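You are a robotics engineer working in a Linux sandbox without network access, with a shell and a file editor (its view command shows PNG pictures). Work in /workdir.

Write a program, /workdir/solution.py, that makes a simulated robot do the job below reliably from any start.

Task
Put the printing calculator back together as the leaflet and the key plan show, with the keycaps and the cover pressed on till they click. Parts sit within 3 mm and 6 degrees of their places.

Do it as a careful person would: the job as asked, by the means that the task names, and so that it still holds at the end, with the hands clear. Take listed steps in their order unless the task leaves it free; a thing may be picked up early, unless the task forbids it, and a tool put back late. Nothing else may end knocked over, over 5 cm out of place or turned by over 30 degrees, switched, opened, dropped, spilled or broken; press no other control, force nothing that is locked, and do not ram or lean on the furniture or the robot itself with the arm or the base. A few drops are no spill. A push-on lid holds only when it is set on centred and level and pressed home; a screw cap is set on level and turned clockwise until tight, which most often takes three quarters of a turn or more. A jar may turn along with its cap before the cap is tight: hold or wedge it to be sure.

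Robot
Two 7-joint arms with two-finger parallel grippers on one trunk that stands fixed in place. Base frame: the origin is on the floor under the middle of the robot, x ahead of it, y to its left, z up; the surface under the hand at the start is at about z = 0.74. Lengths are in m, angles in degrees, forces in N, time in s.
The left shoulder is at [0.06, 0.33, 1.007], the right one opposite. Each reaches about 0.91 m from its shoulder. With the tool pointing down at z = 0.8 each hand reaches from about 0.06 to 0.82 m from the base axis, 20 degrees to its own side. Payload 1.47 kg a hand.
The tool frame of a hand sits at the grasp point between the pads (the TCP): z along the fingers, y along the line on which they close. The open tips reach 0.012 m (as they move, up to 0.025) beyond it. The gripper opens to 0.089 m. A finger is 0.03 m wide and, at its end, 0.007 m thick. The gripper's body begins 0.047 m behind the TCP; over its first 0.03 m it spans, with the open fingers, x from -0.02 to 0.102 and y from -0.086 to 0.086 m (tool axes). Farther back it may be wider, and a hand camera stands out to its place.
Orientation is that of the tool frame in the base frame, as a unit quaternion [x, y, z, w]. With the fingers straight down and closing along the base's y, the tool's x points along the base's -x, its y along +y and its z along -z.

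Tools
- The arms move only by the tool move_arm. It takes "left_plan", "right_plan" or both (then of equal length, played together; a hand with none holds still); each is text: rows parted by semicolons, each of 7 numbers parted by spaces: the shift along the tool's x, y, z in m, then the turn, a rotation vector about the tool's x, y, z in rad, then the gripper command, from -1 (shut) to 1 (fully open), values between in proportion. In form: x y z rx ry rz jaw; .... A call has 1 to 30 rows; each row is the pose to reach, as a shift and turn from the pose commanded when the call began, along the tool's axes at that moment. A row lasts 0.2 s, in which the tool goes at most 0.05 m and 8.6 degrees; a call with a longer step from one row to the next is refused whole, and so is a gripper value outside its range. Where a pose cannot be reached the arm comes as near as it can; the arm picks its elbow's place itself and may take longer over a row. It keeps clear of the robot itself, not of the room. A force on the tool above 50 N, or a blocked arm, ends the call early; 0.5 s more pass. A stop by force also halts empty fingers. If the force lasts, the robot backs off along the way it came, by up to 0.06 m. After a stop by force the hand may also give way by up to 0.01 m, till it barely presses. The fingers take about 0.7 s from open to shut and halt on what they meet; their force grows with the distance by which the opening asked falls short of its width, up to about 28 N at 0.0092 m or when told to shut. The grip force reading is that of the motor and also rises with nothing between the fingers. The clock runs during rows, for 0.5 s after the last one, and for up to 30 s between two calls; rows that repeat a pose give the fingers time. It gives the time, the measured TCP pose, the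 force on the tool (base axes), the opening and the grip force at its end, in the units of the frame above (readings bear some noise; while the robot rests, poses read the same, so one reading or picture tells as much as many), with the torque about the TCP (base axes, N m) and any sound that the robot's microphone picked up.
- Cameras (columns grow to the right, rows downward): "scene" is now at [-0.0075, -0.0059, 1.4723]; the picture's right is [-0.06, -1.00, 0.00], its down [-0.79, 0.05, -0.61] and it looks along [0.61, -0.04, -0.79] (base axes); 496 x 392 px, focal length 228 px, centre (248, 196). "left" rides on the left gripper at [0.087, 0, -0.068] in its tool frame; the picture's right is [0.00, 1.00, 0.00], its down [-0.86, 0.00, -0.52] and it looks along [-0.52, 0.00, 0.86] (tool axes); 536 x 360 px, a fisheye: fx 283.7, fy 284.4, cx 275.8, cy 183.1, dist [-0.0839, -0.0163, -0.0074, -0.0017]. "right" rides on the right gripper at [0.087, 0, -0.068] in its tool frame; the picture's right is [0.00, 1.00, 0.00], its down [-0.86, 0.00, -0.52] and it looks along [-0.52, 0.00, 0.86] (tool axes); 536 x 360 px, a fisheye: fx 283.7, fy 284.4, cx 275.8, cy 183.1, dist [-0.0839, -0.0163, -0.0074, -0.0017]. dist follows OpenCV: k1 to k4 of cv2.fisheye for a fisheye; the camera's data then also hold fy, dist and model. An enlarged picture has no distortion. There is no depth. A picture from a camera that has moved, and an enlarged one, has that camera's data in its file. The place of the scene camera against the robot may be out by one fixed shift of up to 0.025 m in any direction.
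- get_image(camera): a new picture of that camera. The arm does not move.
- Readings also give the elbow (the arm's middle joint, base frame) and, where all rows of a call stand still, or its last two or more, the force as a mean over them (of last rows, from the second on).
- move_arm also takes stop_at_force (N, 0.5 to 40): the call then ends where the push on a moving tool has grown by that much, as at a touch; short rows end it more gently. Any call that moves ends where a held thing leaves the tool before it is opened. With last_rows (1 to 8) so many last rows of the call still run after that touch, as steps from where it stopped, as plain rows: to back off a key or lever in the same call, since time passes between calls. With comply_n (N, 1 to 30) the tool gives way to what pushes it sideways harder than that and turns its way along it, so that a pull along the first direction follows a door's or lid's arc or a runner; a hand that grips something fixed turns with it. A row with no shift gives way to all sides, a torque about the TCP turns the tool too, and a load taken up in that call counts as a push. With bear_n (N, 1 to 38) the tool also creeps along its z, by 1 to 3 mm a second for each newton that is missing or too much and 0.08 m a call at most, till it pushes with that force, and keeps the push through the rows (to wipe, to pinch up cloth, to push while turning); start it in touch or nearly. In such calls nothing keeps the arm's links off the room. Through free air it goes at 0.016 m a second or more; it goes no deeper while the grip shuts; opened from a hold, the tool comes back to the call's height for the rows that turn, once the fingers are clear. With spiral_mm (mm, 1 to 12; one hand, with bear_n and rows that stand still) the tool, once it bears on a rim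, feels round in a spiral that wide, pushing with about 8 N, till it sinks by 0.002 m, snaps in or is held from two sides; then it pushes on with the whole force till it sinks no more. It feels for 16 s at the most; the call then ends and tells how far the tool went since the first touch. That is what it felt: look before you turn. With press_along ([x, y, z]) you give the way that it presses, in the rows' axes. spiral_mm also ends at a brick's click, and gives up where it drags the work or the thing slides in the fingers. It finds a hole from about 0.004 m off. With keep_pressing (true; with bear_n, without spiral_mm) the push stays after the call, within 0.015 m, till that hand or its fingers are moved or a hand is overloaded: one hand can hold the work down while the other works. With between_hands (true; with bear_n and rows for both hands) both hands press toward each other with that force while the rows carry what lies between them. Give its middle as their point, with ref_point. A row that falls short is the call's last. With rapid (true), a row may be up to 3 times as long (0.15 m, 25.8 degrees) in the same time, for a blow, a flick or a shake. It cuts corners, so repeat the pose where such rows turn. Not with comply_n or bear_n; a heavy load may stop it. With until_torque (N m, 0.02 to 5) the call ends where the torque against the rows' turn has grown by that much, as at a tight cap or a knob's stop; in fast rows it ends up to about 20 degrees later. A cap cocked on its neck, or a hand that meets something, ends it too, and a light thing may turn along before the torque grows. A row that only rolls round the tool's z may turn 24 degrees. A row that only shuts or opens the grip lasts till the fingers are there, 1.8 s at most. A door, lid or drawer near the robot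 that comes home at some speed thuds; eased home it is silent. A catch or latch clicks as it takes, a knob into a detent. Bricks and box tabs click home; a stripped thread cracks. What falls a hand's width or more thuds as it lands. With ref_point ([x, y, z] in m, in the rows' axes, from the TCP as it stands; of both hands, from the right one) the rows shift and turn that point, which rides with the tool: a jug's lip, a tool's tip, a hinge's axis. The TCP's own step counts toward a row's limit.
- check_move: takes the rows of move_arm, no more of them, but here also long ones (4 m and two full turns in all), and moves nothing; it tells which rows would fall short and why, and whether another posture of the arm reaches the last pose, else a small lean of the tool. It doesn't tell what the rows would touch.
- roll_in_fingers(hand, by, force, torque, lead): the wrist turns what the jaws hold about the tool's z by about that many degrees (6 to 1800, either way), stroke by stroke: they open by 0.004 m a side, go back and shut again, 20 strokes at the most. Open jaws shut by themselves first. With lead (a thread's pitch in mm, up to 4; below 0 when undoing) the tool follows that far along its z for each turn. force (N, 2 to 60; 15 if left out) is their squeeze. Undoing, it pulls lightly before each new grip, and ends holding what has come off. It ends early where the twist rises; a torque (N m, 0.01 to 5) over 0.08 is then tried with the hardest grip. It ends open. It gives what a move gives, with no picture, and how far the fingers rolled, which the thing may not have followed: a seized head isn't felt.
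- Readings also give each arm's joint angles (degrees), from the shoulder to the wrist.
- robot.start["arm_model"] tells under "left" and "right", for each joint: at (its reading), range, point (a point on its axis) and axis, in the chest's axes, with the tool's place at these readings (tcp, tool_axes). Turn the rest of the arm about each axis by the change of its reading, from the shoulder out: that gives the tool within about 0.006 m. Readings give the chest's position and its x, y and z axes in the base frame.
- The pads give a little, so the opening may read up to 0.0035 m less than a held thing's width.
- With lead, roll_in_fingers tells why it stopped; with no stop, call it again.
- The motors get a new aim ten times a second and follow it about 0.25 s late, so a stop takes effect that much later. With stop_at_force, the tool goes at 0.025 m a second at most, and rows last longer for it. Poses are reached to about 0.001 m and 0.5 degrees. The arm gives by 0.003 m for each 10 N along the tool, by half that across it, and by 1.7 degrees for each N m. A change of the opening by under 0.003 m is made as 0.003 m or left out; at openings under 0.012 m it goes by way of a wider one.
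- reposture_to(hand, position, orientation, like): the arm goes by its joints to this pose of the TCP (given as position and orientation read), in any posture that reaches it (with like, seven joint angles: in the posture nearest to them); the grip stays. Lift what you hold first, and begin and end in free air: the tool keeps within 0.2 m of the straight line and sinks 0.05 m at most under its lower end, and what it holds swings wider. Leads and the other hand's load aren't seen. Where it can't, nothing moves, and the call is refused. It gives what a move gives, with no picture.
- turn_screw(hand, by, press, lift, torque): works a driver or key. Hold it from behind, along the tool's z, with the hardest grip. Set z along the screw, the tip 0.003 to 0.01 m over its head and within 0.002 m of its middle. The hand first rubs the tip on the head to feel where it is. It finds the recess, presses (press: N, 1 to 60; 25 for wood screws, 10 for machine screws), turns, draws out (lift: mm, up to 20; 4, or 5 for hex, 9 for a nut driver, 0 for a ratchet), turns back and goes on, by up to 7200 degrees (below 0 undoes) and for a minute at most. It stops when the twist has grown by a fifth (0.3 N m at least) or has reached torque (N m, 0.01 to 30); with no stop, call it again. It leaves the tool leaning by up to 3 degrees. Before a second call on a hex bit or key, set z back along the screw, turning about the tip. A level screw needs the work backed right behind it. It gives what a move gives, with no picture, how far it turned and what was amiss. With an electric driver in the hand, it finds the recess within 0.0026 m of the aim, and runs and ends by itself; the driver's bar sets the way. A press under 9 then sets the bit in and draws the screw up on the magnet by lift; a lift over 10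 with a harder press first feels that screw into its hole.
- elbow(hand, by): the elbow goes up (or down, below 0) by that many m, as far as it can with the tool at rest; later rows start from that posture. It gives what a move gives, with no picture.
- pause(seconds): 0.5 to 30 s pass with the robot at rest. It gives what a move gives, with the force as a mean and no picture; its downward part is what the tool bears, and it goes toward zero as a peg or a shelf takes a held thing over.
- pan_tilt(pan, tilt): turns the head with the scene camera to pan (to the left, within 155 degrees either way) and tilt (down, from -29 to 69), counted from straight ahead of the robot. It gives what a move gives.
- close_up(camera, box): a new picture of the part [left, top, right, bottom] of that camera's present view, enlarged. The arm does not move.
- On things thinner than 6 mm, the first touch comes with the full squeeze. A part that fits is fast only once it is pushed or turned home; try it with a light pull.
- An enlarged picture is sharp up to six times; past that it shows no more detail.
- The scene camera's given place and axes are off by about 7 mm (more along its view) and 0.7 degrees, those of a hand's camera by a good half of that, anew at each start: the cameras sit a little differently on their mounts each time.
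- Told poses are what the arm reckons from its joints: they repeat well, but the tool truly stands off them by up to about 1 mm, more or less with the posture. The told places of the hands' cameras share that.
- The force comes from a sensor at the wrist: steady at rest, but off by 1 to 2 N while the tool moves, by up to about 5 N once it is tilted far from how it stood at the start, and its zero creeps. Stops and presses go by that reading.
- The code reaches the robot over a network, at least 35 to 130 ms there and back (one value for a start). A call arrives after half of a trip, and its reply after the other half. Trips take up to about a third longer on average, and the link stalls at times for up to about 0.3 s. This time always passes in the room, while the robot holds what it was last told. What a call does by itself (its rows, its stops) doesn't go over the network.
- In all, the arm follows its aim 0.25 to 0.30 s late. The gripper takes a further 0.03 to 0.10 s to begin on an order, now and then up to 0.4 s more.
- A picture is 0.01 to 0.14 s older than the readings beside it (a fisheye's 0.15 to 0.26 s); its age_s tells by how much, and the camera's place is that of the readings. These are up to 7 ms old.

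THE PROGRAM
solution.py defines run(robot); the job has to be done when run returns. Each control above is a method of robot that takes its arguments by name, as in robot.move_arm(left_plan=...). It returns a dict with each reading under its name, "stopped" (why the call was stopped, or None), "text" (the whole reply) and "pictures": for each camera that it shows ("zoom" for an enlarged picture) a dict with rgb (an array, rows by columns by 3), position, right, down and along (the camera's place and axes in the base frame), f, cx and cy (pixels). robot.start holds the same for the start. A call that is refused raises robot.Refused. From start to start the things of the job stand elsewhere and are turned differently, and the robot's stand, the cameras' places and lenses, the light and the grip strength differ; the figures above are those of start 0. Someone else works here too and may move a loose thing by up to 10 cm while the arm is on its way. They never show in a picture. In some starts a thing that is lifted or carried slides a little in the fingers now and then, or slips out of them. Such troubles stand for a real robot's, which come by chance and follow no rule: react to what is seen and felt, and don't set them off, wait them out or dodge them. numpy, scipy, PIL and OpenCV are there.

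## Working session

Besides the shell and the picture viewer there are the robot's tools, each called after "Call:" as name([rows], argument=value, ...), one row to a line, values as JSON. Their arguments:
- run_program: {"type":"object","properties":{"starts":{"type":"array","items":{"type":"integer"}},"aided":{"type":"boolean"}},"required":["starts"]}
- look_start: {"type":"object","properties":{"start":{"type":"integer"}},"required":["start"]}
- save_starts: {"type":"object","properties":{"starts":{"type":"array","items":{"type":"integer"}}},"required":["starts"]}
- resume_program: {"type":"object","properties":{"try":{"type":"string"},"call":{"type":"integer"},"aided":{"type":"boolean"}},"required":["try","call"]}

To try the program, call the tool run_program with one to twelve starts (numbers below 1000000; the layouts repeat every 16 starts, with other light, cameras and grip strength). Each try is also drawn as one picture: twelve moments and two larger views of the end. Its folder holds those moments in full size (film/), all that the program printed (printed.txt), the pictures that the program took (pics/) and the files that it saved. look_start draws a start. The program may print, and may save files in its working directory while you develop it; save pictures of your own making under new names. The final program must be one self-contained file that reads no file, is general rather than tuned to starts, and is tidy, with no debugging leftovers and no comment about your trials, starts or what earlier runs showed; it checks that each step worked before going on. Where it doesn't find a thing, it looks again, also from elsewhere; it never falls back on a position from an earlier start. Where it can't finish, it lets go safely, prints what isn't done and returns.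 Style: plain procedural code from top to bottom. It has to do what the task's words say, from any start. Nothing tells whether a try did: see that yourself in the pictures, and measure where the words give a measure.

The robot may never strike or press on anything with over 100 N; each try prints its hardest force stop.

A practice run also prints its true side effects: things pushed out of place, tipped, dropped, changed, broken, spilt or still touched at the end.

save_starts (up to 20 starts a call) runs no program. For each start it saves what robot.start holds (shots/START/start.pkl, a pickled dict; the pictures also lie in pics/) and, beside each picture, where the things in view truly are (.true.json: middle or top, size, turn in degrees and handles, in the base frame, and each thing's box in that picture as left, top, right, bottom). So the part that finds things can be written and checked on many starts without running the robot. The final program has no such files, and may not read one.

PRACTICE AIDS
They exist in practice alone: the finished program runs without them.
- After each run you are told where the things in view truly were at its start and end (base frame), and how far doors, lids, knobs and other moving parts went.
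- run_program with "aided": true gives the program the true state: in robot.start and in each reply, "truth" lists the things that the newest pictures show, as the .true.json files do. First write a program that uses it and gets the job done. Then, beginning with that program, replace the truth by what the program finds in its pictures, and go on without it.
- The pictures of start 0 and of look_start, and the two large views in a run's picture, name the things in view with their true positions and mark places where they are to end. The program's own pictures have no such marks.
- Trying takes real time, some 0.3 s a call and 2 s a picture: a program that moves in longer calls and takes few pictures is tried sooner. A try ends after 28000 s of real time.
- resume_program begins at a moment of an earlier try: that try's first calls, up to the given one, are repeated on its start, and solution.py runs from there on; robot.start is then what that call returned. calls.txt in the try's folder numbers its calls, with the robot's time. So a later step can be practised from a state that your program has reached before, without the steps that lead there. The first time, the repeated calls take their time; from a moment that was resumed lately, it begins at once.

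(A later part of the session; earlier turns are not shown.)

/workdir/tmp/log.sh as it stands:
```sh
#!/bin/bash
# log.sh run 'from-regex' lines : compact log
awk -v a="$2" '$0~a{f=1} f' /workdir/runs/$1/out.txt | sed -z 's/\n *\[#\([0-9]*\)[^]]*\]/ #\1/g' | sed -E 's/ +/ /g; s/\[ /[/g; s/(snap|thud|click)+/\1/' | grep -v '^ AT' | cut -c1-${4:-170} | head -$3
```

```bash
cd /workdir && for s in 16 17 18 19 20 21 22 23 24 25 26 27; do echo "== $s: $(grep -c lifted runs/014_start$s/out.txt) lifts"; grep -E "(lifted|arrived|put down|shut) .*gap 0.0 " runs/014_start$s/out.txt | cut -c1-110; grep "   held" runs/014_start$s/out.txt | awk '{ if ($5!="(0.0," || $4<0.7) print }' | cut -c1-110| head -8; done; grep -A3 "arrived.*STOP" runs/014_start21/out.txt | grep AT | cut -c1-250; tmp/log.sh 014_start27 "===== platen 0" 32 | cut -c1-130;  tmp/log.sh 014_start16 "calibrated" 400 | grep -E "calc share" | awk '{ gsub(/[\[\]]/,""); if ($5*$5+$6*$6>2) print }'; grep -E "calibrated|^loose" runs/014_start16/out.txt | cut -c1-150
```

```text
== 16: 16 lifts
   held platen share 0.69 (8.0, 8.0) change [ 0.56 -0.29 -1.52 -0.   -0.57  0.36]
   held platen share 0.62 (8.0, 8.0) change [-0.13  0.23 -0.1  -0.    0.1   0.09]
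   held roll share 0.58 (8.0, 8.0) change [-0.76  2.22 -0.58  0.18  0.    0.43]
   held roll share 0.65 (8.0, 8.0) change [-0.17  0.59  0.11  0.04  0.    0.07]
   held 1 share 1.00 (-6.0, 6.0) change [ 0.46  1.63 -0.37  0.28  0.19  0.02]
== 17: 18 lifts
   held platen share 0.65 (8.0, 8.0) change [ 0.96 -0.79  0.86  0.    1.78  0.16]
   held platen share 0.61 (8.0, 8.0) change [ 1.64 -0.16  1.47  0.    3.13  0.16]
   held 8 share 0.50 (8.0, 8.0) change False
   held 8 share 0.81 (-4.0, 4.0) change [ 0.38 -1.68  0.63 -0.3   0.1  -0.09]
   held 1 share 0.50 (8.0, 8.0) change False
== 18: 3 lifts
   held platen share 0.67 (8.0, 8.0) change [-0.03  0.01  0.88  0.    1.8   0.15]
   held platen share 0.66 (8.0, 8.0) change [-0.33 -0.39  0.27  0.   -0.23  0.03]
== 19: 1 lifts
== 20: 10 lifts
   held platen share 0.77 (-6.0, 8.0) change [-2.5  -1.16  0.68  0.02  3.13 -0.08]
   held roll share 0.63 (8.0, 8.0) change [-0.21  1.34  3.05  0.23  0.    0.26]
   held roll share 0.50 (8.0, 8.0) change False
   held roll share 0.50 (8.0, 8.0) change False
   held roll share 0.50 (8.0, 8.0) change False
   held roll share 0.50 (8.0, 8.0) change False
   held roll share 0.62 (8.0, 8.0) change [ 1.17  1.78 -0.44 -0.04 -0.    0.18]
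   held roll share 0.65 (8.0, 8.0) change [ 3.39  1.05 -1.38 -0.08 -0.    0.06]
== 21: 8 lifts
   arrived l t 427.9 err [0. 0. 0.] 0.00 F [-0.3, -0.1, -0.8] gap 0.0 STOP  snapthud
   put down l t 430.5 err [-0.2 -0.2  0. ] 0.20 F [-0.2, 0.3, -0.6] gap 0.0   snapthud
   held platen share 0.63 (8.0, 8.0) change [-0.09 -0.14  1.01 -0.    1.64  0.09]
   held platen share 0.58 (8.0, 8.0) change [-0.51  0.35  1.04 -0.01  0.7  -0.34]
   held roll share 0.72 (-4.0, 6.0) change [-1.19 -2.16  0.06 -0.59  0.   -0.42]
   held roll share 0.56 (8.0, 8.0) change [-0.27  0.04  0.24  0.01 -0.   -0.15]
== 22: 16 lifts
   shut l t 208.6 err [-0.57  0.56 -0.25] 0.26 F [-0.2, -0.5, -1.1] gap 0.0   
   held platen share 0.69 (8.0, 8.0) change [-0.25 -0.85  0.18 -0.35  1.15  0.95]
   held cover share 0.68 (8.0, 8.0) change [ 0.04  1.03 -2.28  1.14 -0.81  0.72]
== 23: 13 lifts
   held platen share 0.62 (8.0, 8.0) change [-2.9   0.18  0.18  0.    1.91 -0.02]
   held platen share 0.56 (8.0, 8.0) change [-0.19  0.29  0.83  0.   -0.21  0.09]
   held roll share 0.61 (8.0, 8.0) change [ 0.03  0.19 -0.32  0.08 -0.    0.27]
== 24: 8 lifts
   held platen share 0.62 (8.0, 8.0) change [-0.09  0.23  0.8   0.01  3.28  0.35]
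   held platen share 0.62 (8.0, 8.0) change [-1.88 -0.51 -0.13 -0.02  0.02 -0.28]
   held roll share 0.66 (8.0, 8.0) change [ 0.13 -0.01  0.27  0.02  0.    0.02]
== 25: 18 lifts
   shut l t 352.9 err [0.85 0.37 0.57] 0.16 F [-0.2, 0.0, -0.2] gap 0.0   
   held platen share 0.64 (8.0, 8.0) change [-2.51 -0.89  0.63  0.    1.78  0.24]
   held platen share 0.57 (8.0, 8.0) change [-0.23  0.24  0.28  0.01 -0.35  0.39]
   held roll share 0.56 (8.0, 8.0) change [ 0.25 -0.2  -0.25 -0.01  0.    0.06]
   held . share 0.61 (8.0, 8.0) change [-4.43 -0.2  -7.59  0.1  11.52 -0.11]
   held . share 0.70 (8.0, 8.0) change [ 0.61 -0.16  0.19 -0.24 -5.63  0.19]
   held . share 0.62 (8.0, 8.0) change [ 0.08  0.19  0.57 -0.12  4.15  0.15]
   held . share 0.64 (8.0, 8.0) change [-3.37  0.37 -5.25  0.06  6.91 -0.08]
   held . share 0.56 (8.0, 8.0) change [ 0.15 -0.07  0.19 -0.01 -0.   -0.  ]
== 26: 3 lifts
   held platen share 0.63 (8.0, 8.0) change [-1.91 -1.23  0.57  0.    1.8   0.07]
   held platen share 0.61 (8.0, 8.0) change [-0.05 -0.19  0.16 -0.    0.02 -0.04]
== 27: 20 lifts
   held platen share 0.57 (8.0, 8.0) change [-0.8  -1.52  0.85 -0.01  1.58  0.16]
   held platen share 0.50 (8.0, 8.0) change False
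   held platen share 0.58 (8.0, 8.0) change [ 2.   -1.77  0.93 -0.    1.65  0.12]
   held platen share 0.50 (8.0, 8.0) change False
   held platen share 0.63 (8.0, 8.0) change [ 1.74 -0.9   0.6  -0.    1.72  0.23]
   held platen share 0.64 (8.0, 8.0) change [-0.11 -0.02  0.05  0.01 -0.05  0.4 ]
   held platen share 0.63 (8.0, 8.0) change [ 0.04 -0.15  0.05  0.   -0.09  0.02]
   held roll share 0.70 (8.0, 8.0) change [-1.42 -1.76  0.06 -0.28 -0.   -0.05]
      AT [440.9 227.7 899. ] [-4.1, -9.4, 18.9, 138.5, 3.6, 50.8, 57.3] stopped in row 7 (left hand): the held thing left the tool; the commanded pose is now the measured one time: 427.9 | left_position: [0.4409, 0.2277, 0.899] | left_orientation: [0
===== platen 0 176.0
 plan platen right cost 1.0 [-0. 0. 20.04 0. 180. 0. ] [271. -56.] [569. 61.] [625.29 -24.94 784.67]
 located platen score 0.67 share 0.72 likeness 1.00 [405.09 -365.62 747.88 -0. 0. 117.98] off [0.35 0.67 -0.07] False #18
 down short -0.4 r t 190.5 err [0.41 0.22 -0.42] 0.40 F [0.4, 0.1, 0.5] gap 0.0241 
 shut r t 191.7 err [0.51 0.22 -0.42] 0.40 F [0.4, 0.1, 0.5] gap 0.0158 
 lifted r t 193.5 err [0.01 0.22 -0.82] 0.40 F [0.3, 0.2, -0.2] gap 0.0158 
 arrived r t 201.3 err [-0.04 0.23 -0.19] 0.22 F [0.3, 0.1, -0.1] gap 0.0158 
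 held platen share 0.57 (8.0, 8.0) change [-0.8 -1.52 0.85 -0.01 1.58 0.16] #19
 calc share 0.81 change [0.11 0.44 -1.14 0.13 -0.01 0.07] #20
 held platen share 0.50 (8.0, 8.0) change False #21
 put down r t 215.2 err [0.2 0.01 -0.13] 0.13 F [0.3, 0.1, 0.0] gap 0.0158 
 FAILED platen
===== platen 1 221.4
 calculator found 0.9370786516853933
survey: kept ['cover', 'roll', 'cartridge', 'platen', '.', '1', '00', '3', '8', '0', '6', '7', '9', '5', '4', '2'] leads [] #22
 plan platen right cost 1.0 [0. -0. 20.04 -180. 0. 0. ] [271. -56.] [569. 61.] [625.37 -24.96 784.58]
 located platen score 0.67 share 0.70 likeness 1.00 [402.88 -364.79 747.9 0. -0. 118.46] off [-2.2 0.83 0.02] False #23
 down short -0.4 r t 241.2 err [0.62 0.39 -0.44] 0.11 F [0.1, 0.0, 0.3] gap 0.0245 
 shut r t 242.4 err [0.62 0.39 -0.34] 0.11 F [0.2, 0.3, 0.4] gap 0.0155 
 lifted r t 244.2 err [0.12 0.09 -0.34] 0.11 F [0.5, 0.3, -0.4] gap 0.0155 
 arrived r t 251.8 err [0.04 -0.04 0.02] 0.37 F [0.0, 0.0, -0.3] gap 0.0155 
 held platen share 0.58 (8.0, 8.0) change [2. -1.77 0.93 -0. 1.65 0.12] #24
 calc share 0.80 change [0.08 0.34 -1.37 0.14 -0.02 0.08] #25
 held platen share 0.50 (8.0, 8.0) change False #26
 put down r t 265.7 err [0.33 -0.19 -0.09] 0.25 F [-0.2, 0.5, 0.0] gap 0.0155 
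 FAILED platen
===== platen 2 271.8
 calculator found 0.9280898876404494
survey: kept ['cover', 'roll', 'cartridge', 'platen', '.', '1', '3', '00', '0', '6', '8', '7', '9', '5', '4', '2'] leads [] #27
 plan platen right cost 1.0 [0. -0. 22.54 -180. 0. 0. ] [269. -56.] [569. 61.] [625.36 -24.94 784.6 ]
 located platen score 0.67 share 0.67 likeness 1.00 [401.38 -364.01 747.82 -0. -0. -61.08] off [-1.51 0.77 -0.08] False #28
 down short 0.0 r t 292.4 err [0.12 -0.39 0.04] 0.06 F [0.1, 0.4, 0.4] gap 0.0248 
calibrated left 27 5 [ -1.06  -2.84 -15.82  -0.05  -0.03  -0.34 551.84  -1.2  -89.49   0.94] 28.286636812112345 [ 8.59 14.48  3.62  0.96  1.1   3.08]
calibrated left 27 4 [  3.55  -1.15 -11.61   0.14  -0.11   0.13 574.78 -11.54 -88.46  -0.06] 1.300279701413212 [0.33 0.42 0.58 0.7  0.19 0.51]
calibrated right 27 5 [ -2.26   4.04  -3.53  -0.13  -0.12  -0.18 573.82 -12.66 -88.41  -0.01] 1.220146912921008 [0.29 0.41 0.29 0.45 0.56 0.28]
loose {'roll': [467.0, -416.0, 765.0, 0], 'cartridge': [618.0, -265.0, 751.0, 113], 'cover': [713.0, -264.0, 756.0, -79], 'platen': [523.0, -156.0, 74
```

```bash
cd /workdir; ls; wc -l src/*.py; cat build.sh
```

```text
build.sh
dev
old
pics
runs
shots
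solution.py
src
start0
tmp
   70 src/a_geo.py
   66 src/b_arm.py
   70 src/c_cam.py
  161 src/d_models.py
  186 src/e_see.py
  112 src/f_room.py
  103 src/g_plan.py
   81 src/h_survey.py
  170 src/i_look.py
  197 src/j_hands.py
  128 src/k_run.py
 1344 total
#!/bin/bash
# build.sh [final] : concatenates src into solution.py
cd /workdir
if [ "$1" = final ]; then cat src/[a-w]_*.py | grep -v '# DBG$' > solution.py; else cat src/[a-w]_*.py dev/dbg.py > solution.py; fi
python -c "compile(open('solution.py').read(),'s','exec')" && wc -l solution.py
```

```bash
cd /workdir; cat src/a_geo.py src/b_arm.py src/c_cam.py
```

```text
"""Reassembles the printing calculator: platen, cartridge, cover, roll, then the keycaps row by row.

Lengths are in millimetres and angles in degrees; poses are 4 x 4 matrices in the base frame.
"""
from functools import cache
from itertools import product
from types import SimpleNamespace

import cv2
import numpy as np
from numpy.linalg import inv, norm
from scipy.optimize import least_squares
from scipy.spatial.transform import Rotation

TABLE = 740.0
HANDS = ("left", "right")
SIDE = {"left": 1, "right": -1}
OTHER = {"left": "right", "right": "left"}


# ---------------------------------------------------------------- poses

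def frame(position=(0, 0, 0), rotation=np.eye(3)):
    pose = np.eye(4)
    pose[:3, :3], pose[:3, 3] = rotation, position
    return pose


def shift(x=0.0, y=0.0, z=0.0):
    return frame((x, y, z))


def turn(axis, angle):
    return frame(rotation=Rotation.from_euler(axis, angle, degrees=True).as_matrix())


def twist(six):
    return frame(six[:3], Rotation.from_rotvec(np.radians(six[3:])).as_matrix())


def untwist(pose):
    return np.r_[pose[:3, 3], np.degrees(Rotation.from_matrix(pose[:3, :3]).as_rotvec())]


def apply(pose, points):
    return np.asarray(points, float) @ pose[:3, :3].T + pose[:3, 3]


def blend(a, b, part):
    return a @ twist(untwist(inv(a) @ b) * part)


def apart(a, b):
    """Distance and angle between two poses."""
    six = untwist(inv(a) @ b)
    return norm(six[:3]), norm(six[3:])


def unit(vector):
    return np.asarray(vector, float) / norm(vector)


def heading(pose):
    return np.degrees(np.arctan2(pose[1, 0], pose[0, 0]))


def on_table(x, y, yaw=0.0):
    return shift(x, y, TABLE) @ turn("z", yaw)


# ---------------------------------------------------------------- moving the arms

WRIST_BEHIND, WRIST_BESIDE = 247.0, 76.0
MOST_STRETCH, MOST_SPIN = 641.0, 158.0
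FULL_GAP = 89.0
TRAVEL_HEIGHT = TABLE + 160
DOWN = np.array([0.0, 0.0, -1.0])


def tool_pose(job, hand):
    rotation = Rotation.from_quat(job.reading[hand + "_orientation"]).as_matrix()
    return frame(np.array(job.reading[hand + "_position"]) * 1000, rotation)


def finger_gap(job, hand):
    return job.reading[hand + "_finger_gap"] * 1000


def tip_length(gap):
    """How far the fingertips reach beyond the TCP at this opening."""
    return np.sqrt(50.3 ** 2 - ((gap - 21) / 2) ** 2) - 25.2


def wrist(job, hand, pose):
    """Distance from shoulder to wrist, and angle of the last joint, for this tool pose."""
    x, y, z = (pose[:3, 3] - WRIST_BEHIND * pose[:3, 2] - job.shoulder[hand]) @ pose[:3, :3]
    return np.hypot(np.hypot(x, y) - WRIST_BESIDE, z), np.degrees(np.arctan2(y, x))


def reaches(job, hand, pose):
    stretch, spin = wrist(job, hand, pose)
    return 200 < stretch < MOST_STRETCH and abs(spin) < MOST_SPIN


def tool_at(job, hand, position, pointing, spin):
    """The tool pose with this position, direction of the fingers and angle of the last joint."""
    z = unit(pointing)
    y = unit(np.cross(z, position - WRIST_BEHIND * z - job.shoulder[hand]))
    return frame(position, np.c_[np.cross(y, z), y, z]) @ turn("z", -spin)


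def follow(job, hand, poses, gap=None, pace=40.0, **options):
    """Moves the tool through the poses on straight lines; tells whether it arrived."""
    if gap is not None:
        job.gap[hand] = gap
    jaw = job.gap[hand] / FULL_GAP * 2 - 1
    steps, last = [], job.aim[hand]
    for pose in poses:
        distance, angle = apart(last, pose)
        count = int(max(distance / pace, angle / 8)) + 1
        steps += [blend(last, pose, (i + 1) / count) for i in range(count)]
        last = pose
    steps += [last] * 2
    for first in range(0, len(steps), 21):
        batch = steps[first:first + 21]
        rows = [untwist(inv(job.aim[hand]) @ step) for step in batch]
        plan = "; ".join(" ".join(f"{v:.5f}" for v in (*row[:3] / 1000, *np.radians(row[3:]), jaw)) for row in rows)
        job.reading = job.robot.move_arm(**{hand + "_plan": plan}, **options)
        job.heard += str(job.reading.get("heard", ""))
        if job.reading["stopped"] or "out of reach" in job.reading["text"]:
            job.aim[hand] = tool_pose(job, hand)
            return False
        job.aim[hand] = batch[-1]
    return True


# ---------------------------------------------------------------- pictures

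WOOD = np.array([150.0, 103.0, 58.0])


def camera_pose(picture):
    axes = Rotation.from_matrix(np.c_[picture["right"], picture["down"], picture["along"]]).as_matrix()
    return frame(np.array(picture["position"]) * 1000, axes)


def view_of(picture, mount):
    told = camera_pose(picture)
    return SimpleNamespace(told=told, pose=told @ mount, f=picture["f"], centre=np.array([picture["cx"], picture["cy"]]),
                           image=cv2.GaussianBlur(picture["rgb"].astype(np.float32), (0, 0), 0.8))


def lens_pixels(lens, points):
    """Where points, given in the camera's frame, lie in its whole picture."""
    x, y, z = points.T
    aside = np.hypot(x, y) + 1e-9
    angle = np.arctan2(aside, z)
    bent = angle * np.polyval(np.r_[lens["dist"][::-1], 1], angle ** 2) if "dist" in lens else np.tan(angle)
    return np.c_[x, y] * (lens["f"] * bent / aside)[:, None] + (lens["cx"], lens["cy"])


def close_up(job, camera, points):
    """An enlarged picture that holds the points."""
    lens = job.lens[camera]
    told = tool_pose(job, camera) @ job.seat[camera] if camera in HANDS else camera_pose(lens)
    spots = lens_pixels(lens, apply(inv(told @ job.mount[camera]), points))
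    size = np.array(lens["rgb"].shape[1::-1])
    low, high = np.clip(spots.min(0), 0, size), np.clip(spots.max(0), 0, size)
    half = np.clip(high - low, size[0] / 6, size) / 2
    middle = np.clip((low + high) / 2, half, size - half)
    reply = job.robot.close_up(camera=camera, box=[int(v) for v in np.r_[middle - half, middle + half]])
    return view_of(reply["pictures"]["zoom"], job.mount[camera])


def pixels(view, points, pose=np.eye(4)):
    seen = apply(inv(view.pose) @ pose, points)
    return seen[..., :2] / np.maximum(seen[..., 2:], 1) * view.f + view.centre


def sample(image, spots):
    count = spots.size // 2
    sheet = np.resize((spots - 0.5).astype(np.float32), (count // 512 + 1, 512, 2))
    values = cv2.remap(image, sheet, None, cv2.INTER_LINEAR, borderMode=cv2.BORDER_REPLICATE)
    return values.reshape(-1, *image.shape[2:])[:count].reshape(spots.shape[:-1] + image.shape[2:])


def top_view(views, low, high, height, grain):
    """The views, all taken from one point, redrawn as one that looks straight down.

    It covers the rectangle from low to high at the given height, with grain mm to a pixel.
    """
    eye = views[0].pose[:3, 3]
    x, y = np.meshgrid(np.arange(low[0], high[0], grain) + grain / 2, np.arange(high[1], low[1], -grain) - grain / 2)
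    ground = np.stack([x, y, np.full_like(x, height)], -1)
    image, best = np.zeros(x.shape + (3,), np.float32), np.zeros(x.shape)
    for view in views:
        spots = pixels(view, ground)
        inside = np.minimum(spots, view.image.shape[1::-1] - spots).min(-1)
        blur = 0.4 * grain * view.f / norm(eye - ground[len(x) // 2, len(x[0]) // 2])
        better = inside > best
        image[better] = sample(cv2.GaussianBlur(view.image, (0, 0), blur), spots)[better]
        best[better] = inside[better]
    return SimpleNamespace(pose=shift(*eye) @ turn("x", 180), f=(eye[2] - height) / grain, image=image, seen=best > 0,
                           centre=np.array([eye[0] - low[0], high[1] - eye[1]]) / grain, ground=ground)
```

```bash
cd /workdir; cat src/d_models.py src/e_see.py
```

```text
# ---------------------------------------------------------------- what the things look like

LIGHTER, DARKER = (1, 1, 1), (-1, -1, -1)
STEMS = {key: (x, y) for row, y in zip(("7 8 9", "4 5 6", "1 2 3", "0 00 ."), (-22.4, -49.4, -76.4, -103.4))
         for key, x in zip(row.split(), (-58, -31, -4))}

# Outlines of the legends as x,y in steps of 0.0504 mm, the ink on the left; a slash parts two outlines.
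LEGENDS = {
    "0": "-5,92 11,90 21,77 26,42 23,-10 14,-30 -1,-35 -14,-31 -24,-17 -28,17 -26,68 -17,87 / -8,119 -34,112 -51,91 "
         "-60,56 -61,10 -54,-23 -41,-47 -20,-60 8,-62 32,-53 49,-30 58,3 59,47 53,81 40,104 20,117",
    "00": "54,78 68,72 74,45 72,-4 58,-19 39,-13 33,14 34,57 40,73 / -54,78 -41,72 -35,50 -36,4 -42,-13 -56,-18 -70,-11 "
          "-75,15 -74,58 -67,73 / 46,98 26,90 12,69 8,33 11,-2 21,-24 36,-35 56,-38 75,-33 89,-19 97,4 99,39 95,66 "
          "85,85 70,96 / -59,98 -78,93 -91,79 -99,56 -100,22 -96,-4 -87,-24 -72,-35 -50,-38 -31,-31 -17,-15 -10,8 -9,43 "
          "-15,70 -25,87 -38,95",
    ".": "4,36 -22,28 -36,8 -37,-12 -27,-30 -9,-41 9,-41 29,-29 40,-4 29,23",
    "1": "22,119 -12,119 -56,89 -56,63 -17,87 -13,84 -13,-32 -16,-36 -57,-36 -57,-61 63,-61 63,-36 25,-36 22,-31",
    "2": "-39,111 -56,93 -63,70 -30,67 -18,89 2,93 19,85 22,64 13,47 -44,-5 -63,-33 -63,-59 59,-59 59,-33 -20,-32 "
         "-21,-23 45,34 57,63 53,92 38,110 13,119 -16,119",
    "3": "-18,118 -42,109 -57,92 -62,73 -30,71 -20,88 -2,93 15,88 22,75 20,57 8,46 -20,43 -20,19 12,15 25,2 25,-17 "
         "17,-30 0,-34 -20,-30 -33,-9 -63,-12 -64,-18 -55,-39 -35,-55 -9,-61 23,-59 48,-46 61,-19 56,13 26,32 51,50 "
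         "57,77 50,98 34,112 12,119",
    "4": "13,86 12,1 -37,1 -40,6 / 6,119 -69,2 -70,-20 -68,-24 12,-24 13,-60 41,-61 45,-58 45,-25 69,-23 69,0 45,2 "
         "45,119",
    "5": "-52,119 -54,116 -60,21 -28,20 -11,32 8,32 23,19 28,-3 21,-24 5,-34 -19,-32 -33,-13 -65,-16 -61,-31 -48,-48 "
         "-26,-59 6,-61 30,-55 48,-42 59,-24 62,0 59,24 47,45 27,57 1,60 -26,50 -23,90 -19,94 51,94 51,119",
    "6": "-6,28 18,24 27,2 23,-24 6,-36 -15,-31 -27,-8 -24,16 / -3,120 -29,112 -49,91 -60,60 -62,15 -57,-18 -43,-43 "
         "-23,-57 2,-61 28,-57 48,-43 58,-21 60,7 52,32 32,50 1,54 -29,38 -25,70 -11,90 10,93 26,76 55,80 46,102 "
         "28,116",
    "7": "59,119 -62,119 -62,91 21,91 24,87 -16,22 -33,-24 -37,-60 -3,-61 11,8 59,93",
    "8": "-14,22 11,22 26,8 26,-21 14,-36 -10,-37 -27,-25 -28,5 / -13,95 7,96 20,86 23,63 14,48 -9,46 -23,57 -24,82 / "
         "-21,118 -47,106 -60,83 -56,55 -33,34 -57,17 -64,-9 -58,-36 -40,-53 -14,-61 16,-60 42,-51 58,-31 62,-4 54,19 "
         "31,35 51,51 58,74 52,98 36,112 13,119",
    "9": "-5,94 16,86 25,59 18,37 -2,28 -21,35 -30,57 -25,83 / -9,120 -34,114 -51,101 -61,81 -63,51 -53,23 -32,6 -3,4 "
         "27,20 21,-15 7,-32 -15,-34 -30,-16 -60,-20 -50,-43 -32,-57 -2,-62 27,-54 46,-33 57,-1 59,45 53,80 40,104 "
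         "19,117",
}


def block(x0, x1, y0, y1, z0, z1):
    return np.array([[x, y, z] for x in (x0, x1) for y in (y0, y1) for z in (z0, z1)], float)


def box(size, centre=(0, 0, 0)):
    return block(-1, 1, -1, 1, -1, 1) * size / 2 + centre


def grid(xs, ys, z):
    return np.array([[x, y, z] for x in xs for y in ys], float)


def rounded(size, radius, centre=(0, 0, 0)):
    a, b = np.meshgrid(*[np.linspace(0, np.pi / 2, 5)] * 2)
    corner = np.stack([np.cos(a) * np.cos(b), np.sin(a) * np.cos(b), np.sin(b)], -1).reshape(-1, 3) * radius
    return np.vstack([(corner + np.array(size) / 2 - radius) * sign for sign in box(2)]) + centre


def disc(radius, z=0.0, count=48):
    angle = np.linspace(0, 2 * np.pi, count, endpoint=False)
    return np.c_[radius * np.cos(angle), radius * np.sin(angle), np.full(count, z)]


def cylinder(x0, x1, radius):
    return np.vstack([disc(radius, x0), disc(radius, x1)])[:, ::-1]


def rim(x, y, z):
    """Points along the four sides of a rectangle."""
    along = np.linspace(-0.8, 0.8, 5)
    return np.vstack([grid(along * x, (-y, y), z), grid((-x, x), along * y, z)])


def edge(points, step=None, weight=1.0, flat=False):
    """An outline to be matched: that of the points' hull, or the flat polygon itself; step is its colour change."""
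    return SimpleNamespace(points=np.asarray(points, float), step=step, weight=weight, flat=flat)


def legend_outlines(key):
    outlines = [np.array([point.split(",") for point in text.split()], float) * 0.0504 for text in LEGENDS[key].split("/")]
    return [np.c_[points[::-1], np.full(len(points), 7.7)] for points in outlines]


RED_BAR = edge(block(-4.06, 4.06, -5.83, -4.62, 7.7, 7.7), (0, -1, -1))
CAP_BODY = np.vstack([rounded((18, 18, 15), 2.1), block(-7.2, 7.2, -7.2, 7.2, 7.7, 7.7)])
COVER_BODY = np.vstack([rounded((150, 56, 28.6), 2.6), block(-75, 75, -28, 28, -14.3, -14.3)])

# A part has its origin in its middle, the calculator and the wooden rest have it on the table.
# looks: points on the thing, with the colours that they show.
# holds: for each way to grip it, the heading of the pads, its width between them, their depth and their shift.
# rim, free: how far above its seat it first meets the calculator, and where it may be let go.
KINDS = {
    "platen": SimpleNamespace(
        size=np.array([82.4, 16, 16]), period=180, grain=2.0, rim=15, free=0, round=True, clicks=False,
        looks=[("black slate", grid(np.linspace(-30, 30, 9), (-4, 0, 4), 0)),
               ("white grey slate", grid((-39, -36, 36, 39), [0], 0))],
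        edges=[edge(cylinder(-32.3, 32.3, 8), DARKER), edge(cylinder(32.3, 41.2, 3), None, 0.6),
               edge(cylinder(-41.2, -32.3, 3), None, 0.6)],
        holds=[(0, 16, depth, along) for depth in (13, 10.5) for along in (0, -12, 12)]),
    "cartridge": SimpleNamespace(
        size=np.array([26, 30, 22.2]), period=180, grain=1.5, rim=8, free=0, round=False, clicks=False,
        looks=[("purple", rim(10.5, 12.5, 11)), ("white grey", disc(3, 11, 6))],
        edges=[edge(rounded((26, 30, 22.2), 1.1)), edge(disc(7, 11.2), LIGHTER)],
        holds=[(0, 30, 11, 0), (90, 26, 11, 0)]),
    "cover": SimpleNamespace(
        size=np.array([150, 56, 28.6]), period=360, grain=3.0, rim=5.5, free=1.5, round=False, clicks=True,
        looks=[("slate black", grid(np.linspace(-70, 70, 7), (-10, 3, 23), 14)),
               ("red wood", grid(np.linspace(-60, 60, 7), [-19], 14))],
        edges=[edge(COVER_BODY), edge(block(-68, 68, -22, -16, 14.4, 14.4), (1, 0.2, -0.3)),
               edge(block(-56, 8, 12, 17, 14.4, 14.4), DARKER)],
        holds=[(0, 56, depth, along) for depth in (11, 7) for along in (0, -20, 20)]),
    "roll": SimpleNamespace(
        size=np.array([57, 48, 48]), period=180, grain=2.5, rim=18, free=0, round=True, clicks=False,
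        looks=[("white grey", np.vstack([rim(25, 20, 0), grid((-25, 0, 25), [0], 21), grid((-25, 25), [0], -15)]))],
        edges=[edge(cylinder(-28.5, 28.5, 24), (-0.3, 0.2, 1))],
        holds=[(90, 57, 27, 0), (0, 48, 30, 0)]),
    "cap": SimpleNamespace(
        size=np.array([18, 18, 15]), period=90, grain=1.5, rim=10.5, free=7.2, round=False, clicks=True,
        looks=[("white grey", rim(7, 7, 7))],
        edges=[edge(CAP_BODY, (0.2, 0.5, 1))],
        holds=[(yaw, 18, depth, 0) for depth in (10, 6.5) for yaw in (0, 90)]),
    "holder": SimpleNamespace(
        size=np.array([33.2, 37.2, 8]), period=360, round=False, holds=[(0, 37.2, 6.5, 0), (90, 33.2, 6.5, 0)]),
    "calculator": SimpleNamespace(
        size=np.array([170, 244, 0]), period=360, grain=5.0,
        looks=[("black slate", grid((-72, -44, -17, 15), (-36, -63, -90), 36)),
               ("grey", grid((25, 50, 75), (70, 90, 110), 30)), ("blue", grid((33, 60), (-72, -90, -108), 39)),
               ("red", grid([33], (-22, -49), 39)), ("wood", rim(97, 133, 15))]),
    "rest": SimpleNamespace(
        size=np.array([200, 60, 0]), period=360, grain=2.5,
        looks=[("shade", grid((-75, -25), (-10, 10), 5)), ("shade", grid((32, 50, 68), (-21.5, 21.5), 4))]),
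}

# Where each part belongs on the calculator, in the order of the leaflet.
SEATS = {"platen": shift(-24, 30, 43.6), "cartridge": shift(44.1, 30, 41.1), "cover": shift(0, 30, 45),
         "roll": shift(-24, 92, 54), **{key: shift(x, y, 40) for key, (x, y) in STEMS.items()}}

FUNCTION_KEYS = [((33, -22.4), 18, (1, 0.4, 0)), ((60, -22.4), 18, LIGHTER), ((33, -49.4), 18, (1, 0, 0)),
                 ((60, -49.4), 18, LIGHTER), ((33, -89.9), 45, (0, 0.4, 1)), ((60, -89.9), 45, (0, 0.4, 1))]
CALCULATOR_EDGES = [edge(block(-75.05, 76.08, -117.3, -8.16, 30.2, 30.2), DARKER),
                    edge(block(29.3, 36.1, -48, -44.8, 46.1, 46.1), LIGHTER)]
CALCULATOR_EDGES += [edge(rounded((18, length, 15), 2.1, (*at, 38.5)), step, 0.4) for at, length, step in FUNCTION_KEYS]
BAY = edge(block(-69.1, 69.1, 6.07, 53.92, 30.3, 30.3), DARKER)
STEM = np.vstack([grid((-a, a), (-b, b), z) for a, b, z in
                  ((2, 2, 43), (3, 2, 42), (2, 3, 42), (3, 2, 34), (2, 3, 34), (2, 2, 33))])
CASE, HOLDER = block(-85, 85, -122, 120, 0, 30), shift(44.1, 30, 34)
CALCULATOR_BLOCKS = [CASE, block(9, 15, 21, 39, 30, 50.6), block(-63, -57, 21, 39, 30, 50.6),
                     block(-58, 10, 70, 114, 30, 48), apply(HOLDER, box(KINDS["holder"].size))]
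CALCULATOR_BLOCKS += [box((18, length, 16), (*at, 38)) for at, length, _ in FUNCTION_KEYS]
CALCULATOR_BLOCKS += [box((6, 6, 13), (*at, 36.5)) for at in STEMS.values()]
REST_BLOCKS = [block(-100, 100, -30, 30, 0, 4)] + [box((5, 5, 10), at) for at in grid((-75, -25), (-10, 10), 5)]
REST_BLOCKS += [box((50, 5, 10), at) for at in grid([50], (-21.5, 21.5), 5)]


def kind_of(name):
    return KINDS["cap" if name in STEMS else name]


def edges_of(name):
    """The outlines by which a part that is known by name is measured."""
    if name in STEMS:
        return [RED_BAR] + [edge(points, DARKER, flat=True) for points in legend_outlines(name)]
    return KINDS[name].edges
# ---------------------------------------------------------------- finding things in pictures

PALETTE = {"wood": (145, 100, 56), "white": (205, 185, 145), "grey": (112, 118, 105), "slate": (65, 68, 64),
           "black": (38, 35, 29), "purple": (85, 42, 85), "red": (190, 75, 32), "blue": (42, 70, 118)}


def tones(rgb):
    r, g, b = np.moveaxis(np.log(np.asarray(rgb, np.float32) + 8), -1, 0)
    return np.stack([g / 0.3, (b - r) / 0.17, (g - (r + b) / 2) / 0.15], -1)


def colour_maps(image):
    """For each colour of the palette, how much each pixel shows it, with the table's wood as the white balance."""
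    lit = image[::3, ::3][image[::3, ::3, 0] > 25]
    if not len(lit):
        return {name: np.zeros(image.shape[:2], np.float32) for name in PALETTE}
    warmth = tones(lit)[:, 1]
    wood = np.median(lit[warmth < np.percentile(warmth, 15) + 0.7], axis=0)
    seen = tones(image * (WOOD / wood))
    likeness = {name: (1 + ((seen - tones(rgb)) ** 2).sum(-1) / 4) ** -3 for name, rgb in PALETTE.items()}
    total = sum(likeness.values())
    return {name: value / total for name, value in likeness.items()}


def shows(view, picture, points):
    """The values of a map of the view at these points; 0 outside it."""
    spots = pixels(view, points)
    return sample(picture, spots) * ((spots > 0) & (spots < picture.shape[::-1])).all(-1)


def spot(view, name, places, level=TABLE, most=1):
    """The likeliest poses, with their scores, of a thing of this kind lying near one of the places (x, y)."""
    kind = kind_of(name)
    x, y, z = kind.size / 2
    centres = np.c_[places, np.full(len(places), level + z)]
    if name != "rest":
        centres = centres[shows(view, view.colours["wood"], centres) < 0.8]
    if not len(centres):
        return []
    looks = [(sum(view.colours[colour] for colour in colours.split()), points) for colours, points in kind.looks]
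    yaws = np.arange(0, kind.period, min(7.5, 200 * kind.grain / norm(kind.size[:2])))
    scores = np.ones((len(yaws), len(centres)))
    for score, yaw in zip(scores, yaws):
        for picture, points in looks:
            score *= 0.05 + shows(view, picture, centres[:, None] + apply(turn("z", yaw), points)).mean(1)
        if z:
            around = [apply(turn("z", yaw), rim(x + 2 * kind.grain, y + 2 * kind.grain, at)) for at in (-z, z)]
            score *= 0.05 + shows(view, view.colours["wood"], centres[:, None, None] + around).max(1).mean(1)
    found = []
    while len(found) < most and scores.max() > 0.1:
        i, j = np.unravel_index(scores.argmax(), scores.shape)
        found.append((scores[i, j], shift(*centres[j]) @ turn("z", yaws[i])))
        scores[:, norm(centres - centres[j], axis=1) < max(1.9 * y, x)] = 0
    return found


def places_near(centre, radius, grain):
    steps = np.arange(-radius, radius + 0.1, grain)
    return grid(centre[0] + steps, centre[1] + steps, 0)[:, :2]


def hidden(eye, points, blocks):
    """Which points lie behind one of the blocks, each given as its pose and its corners."""
    behind = np.zeros(len(points), bool)
    for pose, corners in blocks:
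        start, end = apply(inv(pose), points), apply(inv(pose), eye)
        low, high = (corners.min(0) - 0.6 - start) / (end - start), (corners.max(0) + 0.6 - start) / (end - start)
        enter, leave = np.minimum(low, high).max(1), np.maximum(low, high).min(1)
        behind |= (enter < leave) & (enter > 0) & (enter < 1)
    return behind


def outline(view, pose, shape):
    """Points along the outline of a shape as the view shows it, and the outward directions in the picture."""
    spots = pixels(view, shape.points, pose)
    order = np.arange(len(spots)) if shape.flat else cv2.convexHull(spots.astype(np.float32), returnPoints=False).ravel()
    order = np.r_[order, order[0]]
    sides = np.diff(spots[order], axis=0)
    lengths = norm(sides, axis=1) + 1e-9
    run = np.r_[0, np.cumsum(lengths)]
    at = np.arange(2, run[-1], max(4, run[-1] / 400))
    side = np.searchsorted(run, at) - 1
    part = ((at - run[side]) / lengths[side])[:, None]
    points = shape.points[order[side]] * (1 - part) + shape.points[order[side + 1]] * part
    return points, np.c_[sides[side, 1], -sides[side, 0]] / lengths[side, None]


def find_edges(view, pose, shapes, reach, blocks):
    """For points on the shapes' outlines, the strongest fitting edge within reach in the picture."""
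    found = []
    for shape in shapes:
        points, outward = outline(view, pose, shape)
        spots = pixels(view, points, pose)
        scale = view.f / np.maximum(apply(inv(view.pose) @ pose, points)[:, 2], 10)
        span = np.maximum(reach * scale, 2.5)[:, None]
        keep = ((spots > span) & (spots < view.image.shape[1::-1] - span)).all(1)
        keep[keep] = ~hidden(view.pose[:3, 3], apply(pose, points[keep]), blocks)
        if not keep.any():
            continue
        points, outward, spots, scale, span = points[keep], outward[keep], spots[keep], scale[keep], span[keep]
        across = np.linspace(-1, 1, int(np.clip(4 * span.max(), 11, 161)) | 1)
        offsets = span * across
        profile = sample(view.image, spots[:, None] + offsets[..., None] * outward[:, None])
        slope = np.gradient(profile, axis=1) / (span[..., None] * (across[1] - across[0]))
        strength = norm(slope, axis=2) if shape.step is None else -slope @ unit(shape.step)
        best = (strength * (1 - 0.4 * across ** 2)).argmax(1)[:, None]
        peak = np.take_along_axis(strength, best, 1)
        share = np.clip(strength - 0.6 * peak, 0, None) * (abs(offsets - np.take_along_axis(offsets, best, 1)) < 2) + 1e-9
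        at = spots + outward * ((share * offsets).sum(1) / share.sum(1))[:, None]
        clear = (peak[:, 0] > 2) & (best[:, 0] > 0) & (best[:, 0] < len(across) - 1)
        found.append((points, at, outward, shape.weight * clear * np.clip(peak[:, 0] / 12, 0.2, 1), scale))
    return [np.concatenate(column) for column in zip(*found)]


def fit(view, pose, shapes, sigma, reaches=(3, 1.5, 0.8, 0.5), blocks=(), prior=None):
    """Refines a pose till the shapes' outlines lie on the picture's edges; also gives the share of them that does.

    sigma tells how far the pose may be off the prior, along and about its own axes.
    """
    prior = pose if prior is None else prior
    trust = np.array(sigma, float) ** -2
    for reach in reaches:
        found = find_edges(view, pose, shapes, reach, blocks)
        if not found or (found[3] > 0).sum() < 8:
            return pose, 0.0
        points, at, outward, weight, scale = found
        for round_ in range(5):
            miss = ((pixels(view, points, pose) - at) * outward).sum(1)
            moved = [((pixels(view, points, pose @ twist(step)) - at) * outward).sum(1) for step in np.eye(6) * 0.01]
            slope = (np.stack(moved, 1) - miss[:, None]) / 0.01
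            noise = np.maximum(reach * scale * (0.5 if round_ < 2 else 0.2), 0.7)
            count = weight / (1 + (miss / noise) ** 2) ** 2 / noise ** 2 / 10
            pull = slope.T @ (count * miss) + trust * untwist(inv(prior) @ pose)
            pose = pose @ twist(-np.linalg.solve(slope.T @ (count[:, None] * slope) + np.diag(trust), pull))
    if DEBUG: DEBUG.append((view, pose, points, at, miss, weight, slope.T @ (count[:, None] * slope)))  # DBG
    return pose, np.mean((weight > 0) & (abs(miss) < np.maximum(1.2, 0.3 * scale)))


def legend_picture(key):
    ink = np.zeros((280, 280), np.uint8)
    shapes = legend_outlines(key) + [RED_BAR.points[[0, 2, 6, 4]]]
    cv2.fillPoly(ink, [np.round(points[:, :2] * 20 + 139.5).astype(np.int32) for points in shapes], 255)
    return cv2.GaussianBlur(cv2.resize(ink, (56, 56), interpolation=cv2.INTER_AREA).astype(np.float32), (0, 0), 1)


LEGEND_PICTURES = {key: legend_picture(key) for key in LEGENDS}


def read_key(view, pose):
    """The likeness, the legend and the pose, turned so that the legend is upright, of the cap at this pose."""
    steps = np.arange(-7.375, 7.5, 0.25)
    label = np.stack(np.broadcast_arrays(steps, steps[:, None], 7.7), -1)
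    readings = []
    for yaw in (0, 90, 180, 270):
        ink = -sample(view.image, pixels(view, label, pose @ turn("z", yaw)))[..., 1]
        readings += [(cv2.matchTemplate(ink, picture, cv2.TM_CCOEFF_NORMED).max(), key, yaw)
                     for key, picture in LEGEND_PICTURES.items()]
    likeness, key, yaw = max(readings)
    if DEBUG: DEBUG.append(sorted(readings)[-2:])  # DBG
    return likeness, key, pose @ turn("z", yaw)


def fit_calculator(job, view, pose, sigma, reaches, blocks=()):
    """Fits the calculator, with the caps that are on it by now."""
    shapes = CALCULATOR_EDGES + ([] if "cover" in job.fitted else [BAY])
    for key, (x, y) in STEMS.items():
        shapes += [edge(apply(SEATS[key], shape.points), shape.step, 0.3, shape.flat) for shape in edges_of(key)] \
            if key in job.fitted else [edge(STEM + (x, y, 0), LIGHTER)]
    own = [(pose @ inv(job.calculator) @ at, corners) for at, corners in calculator_blocks(job)]
    return fit(view, pose, shapes, sigma, reaches, own + list(blocks))


def find_calculator(job, view, places):
    """The calculator's pose, if the view shows it standing near one of the places."""
    best, best_share = None, 0.6
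    for _, guess in spot(view, "calculator", places):
        for start in sorted(places_near((0, 0), 20, 10), key=norm):
            pose, share = fit_calculator(job, view, guess @ shift(*start), (10, 10, 10, 0.7, 0.7, 3), (7, 4, 2, 1, 0.6))
            if share > best_share:
                best, best_share = pose, share
            if share > 0.8:
                break
    P("   calculator found", best_share)  # DBG
    return best
```

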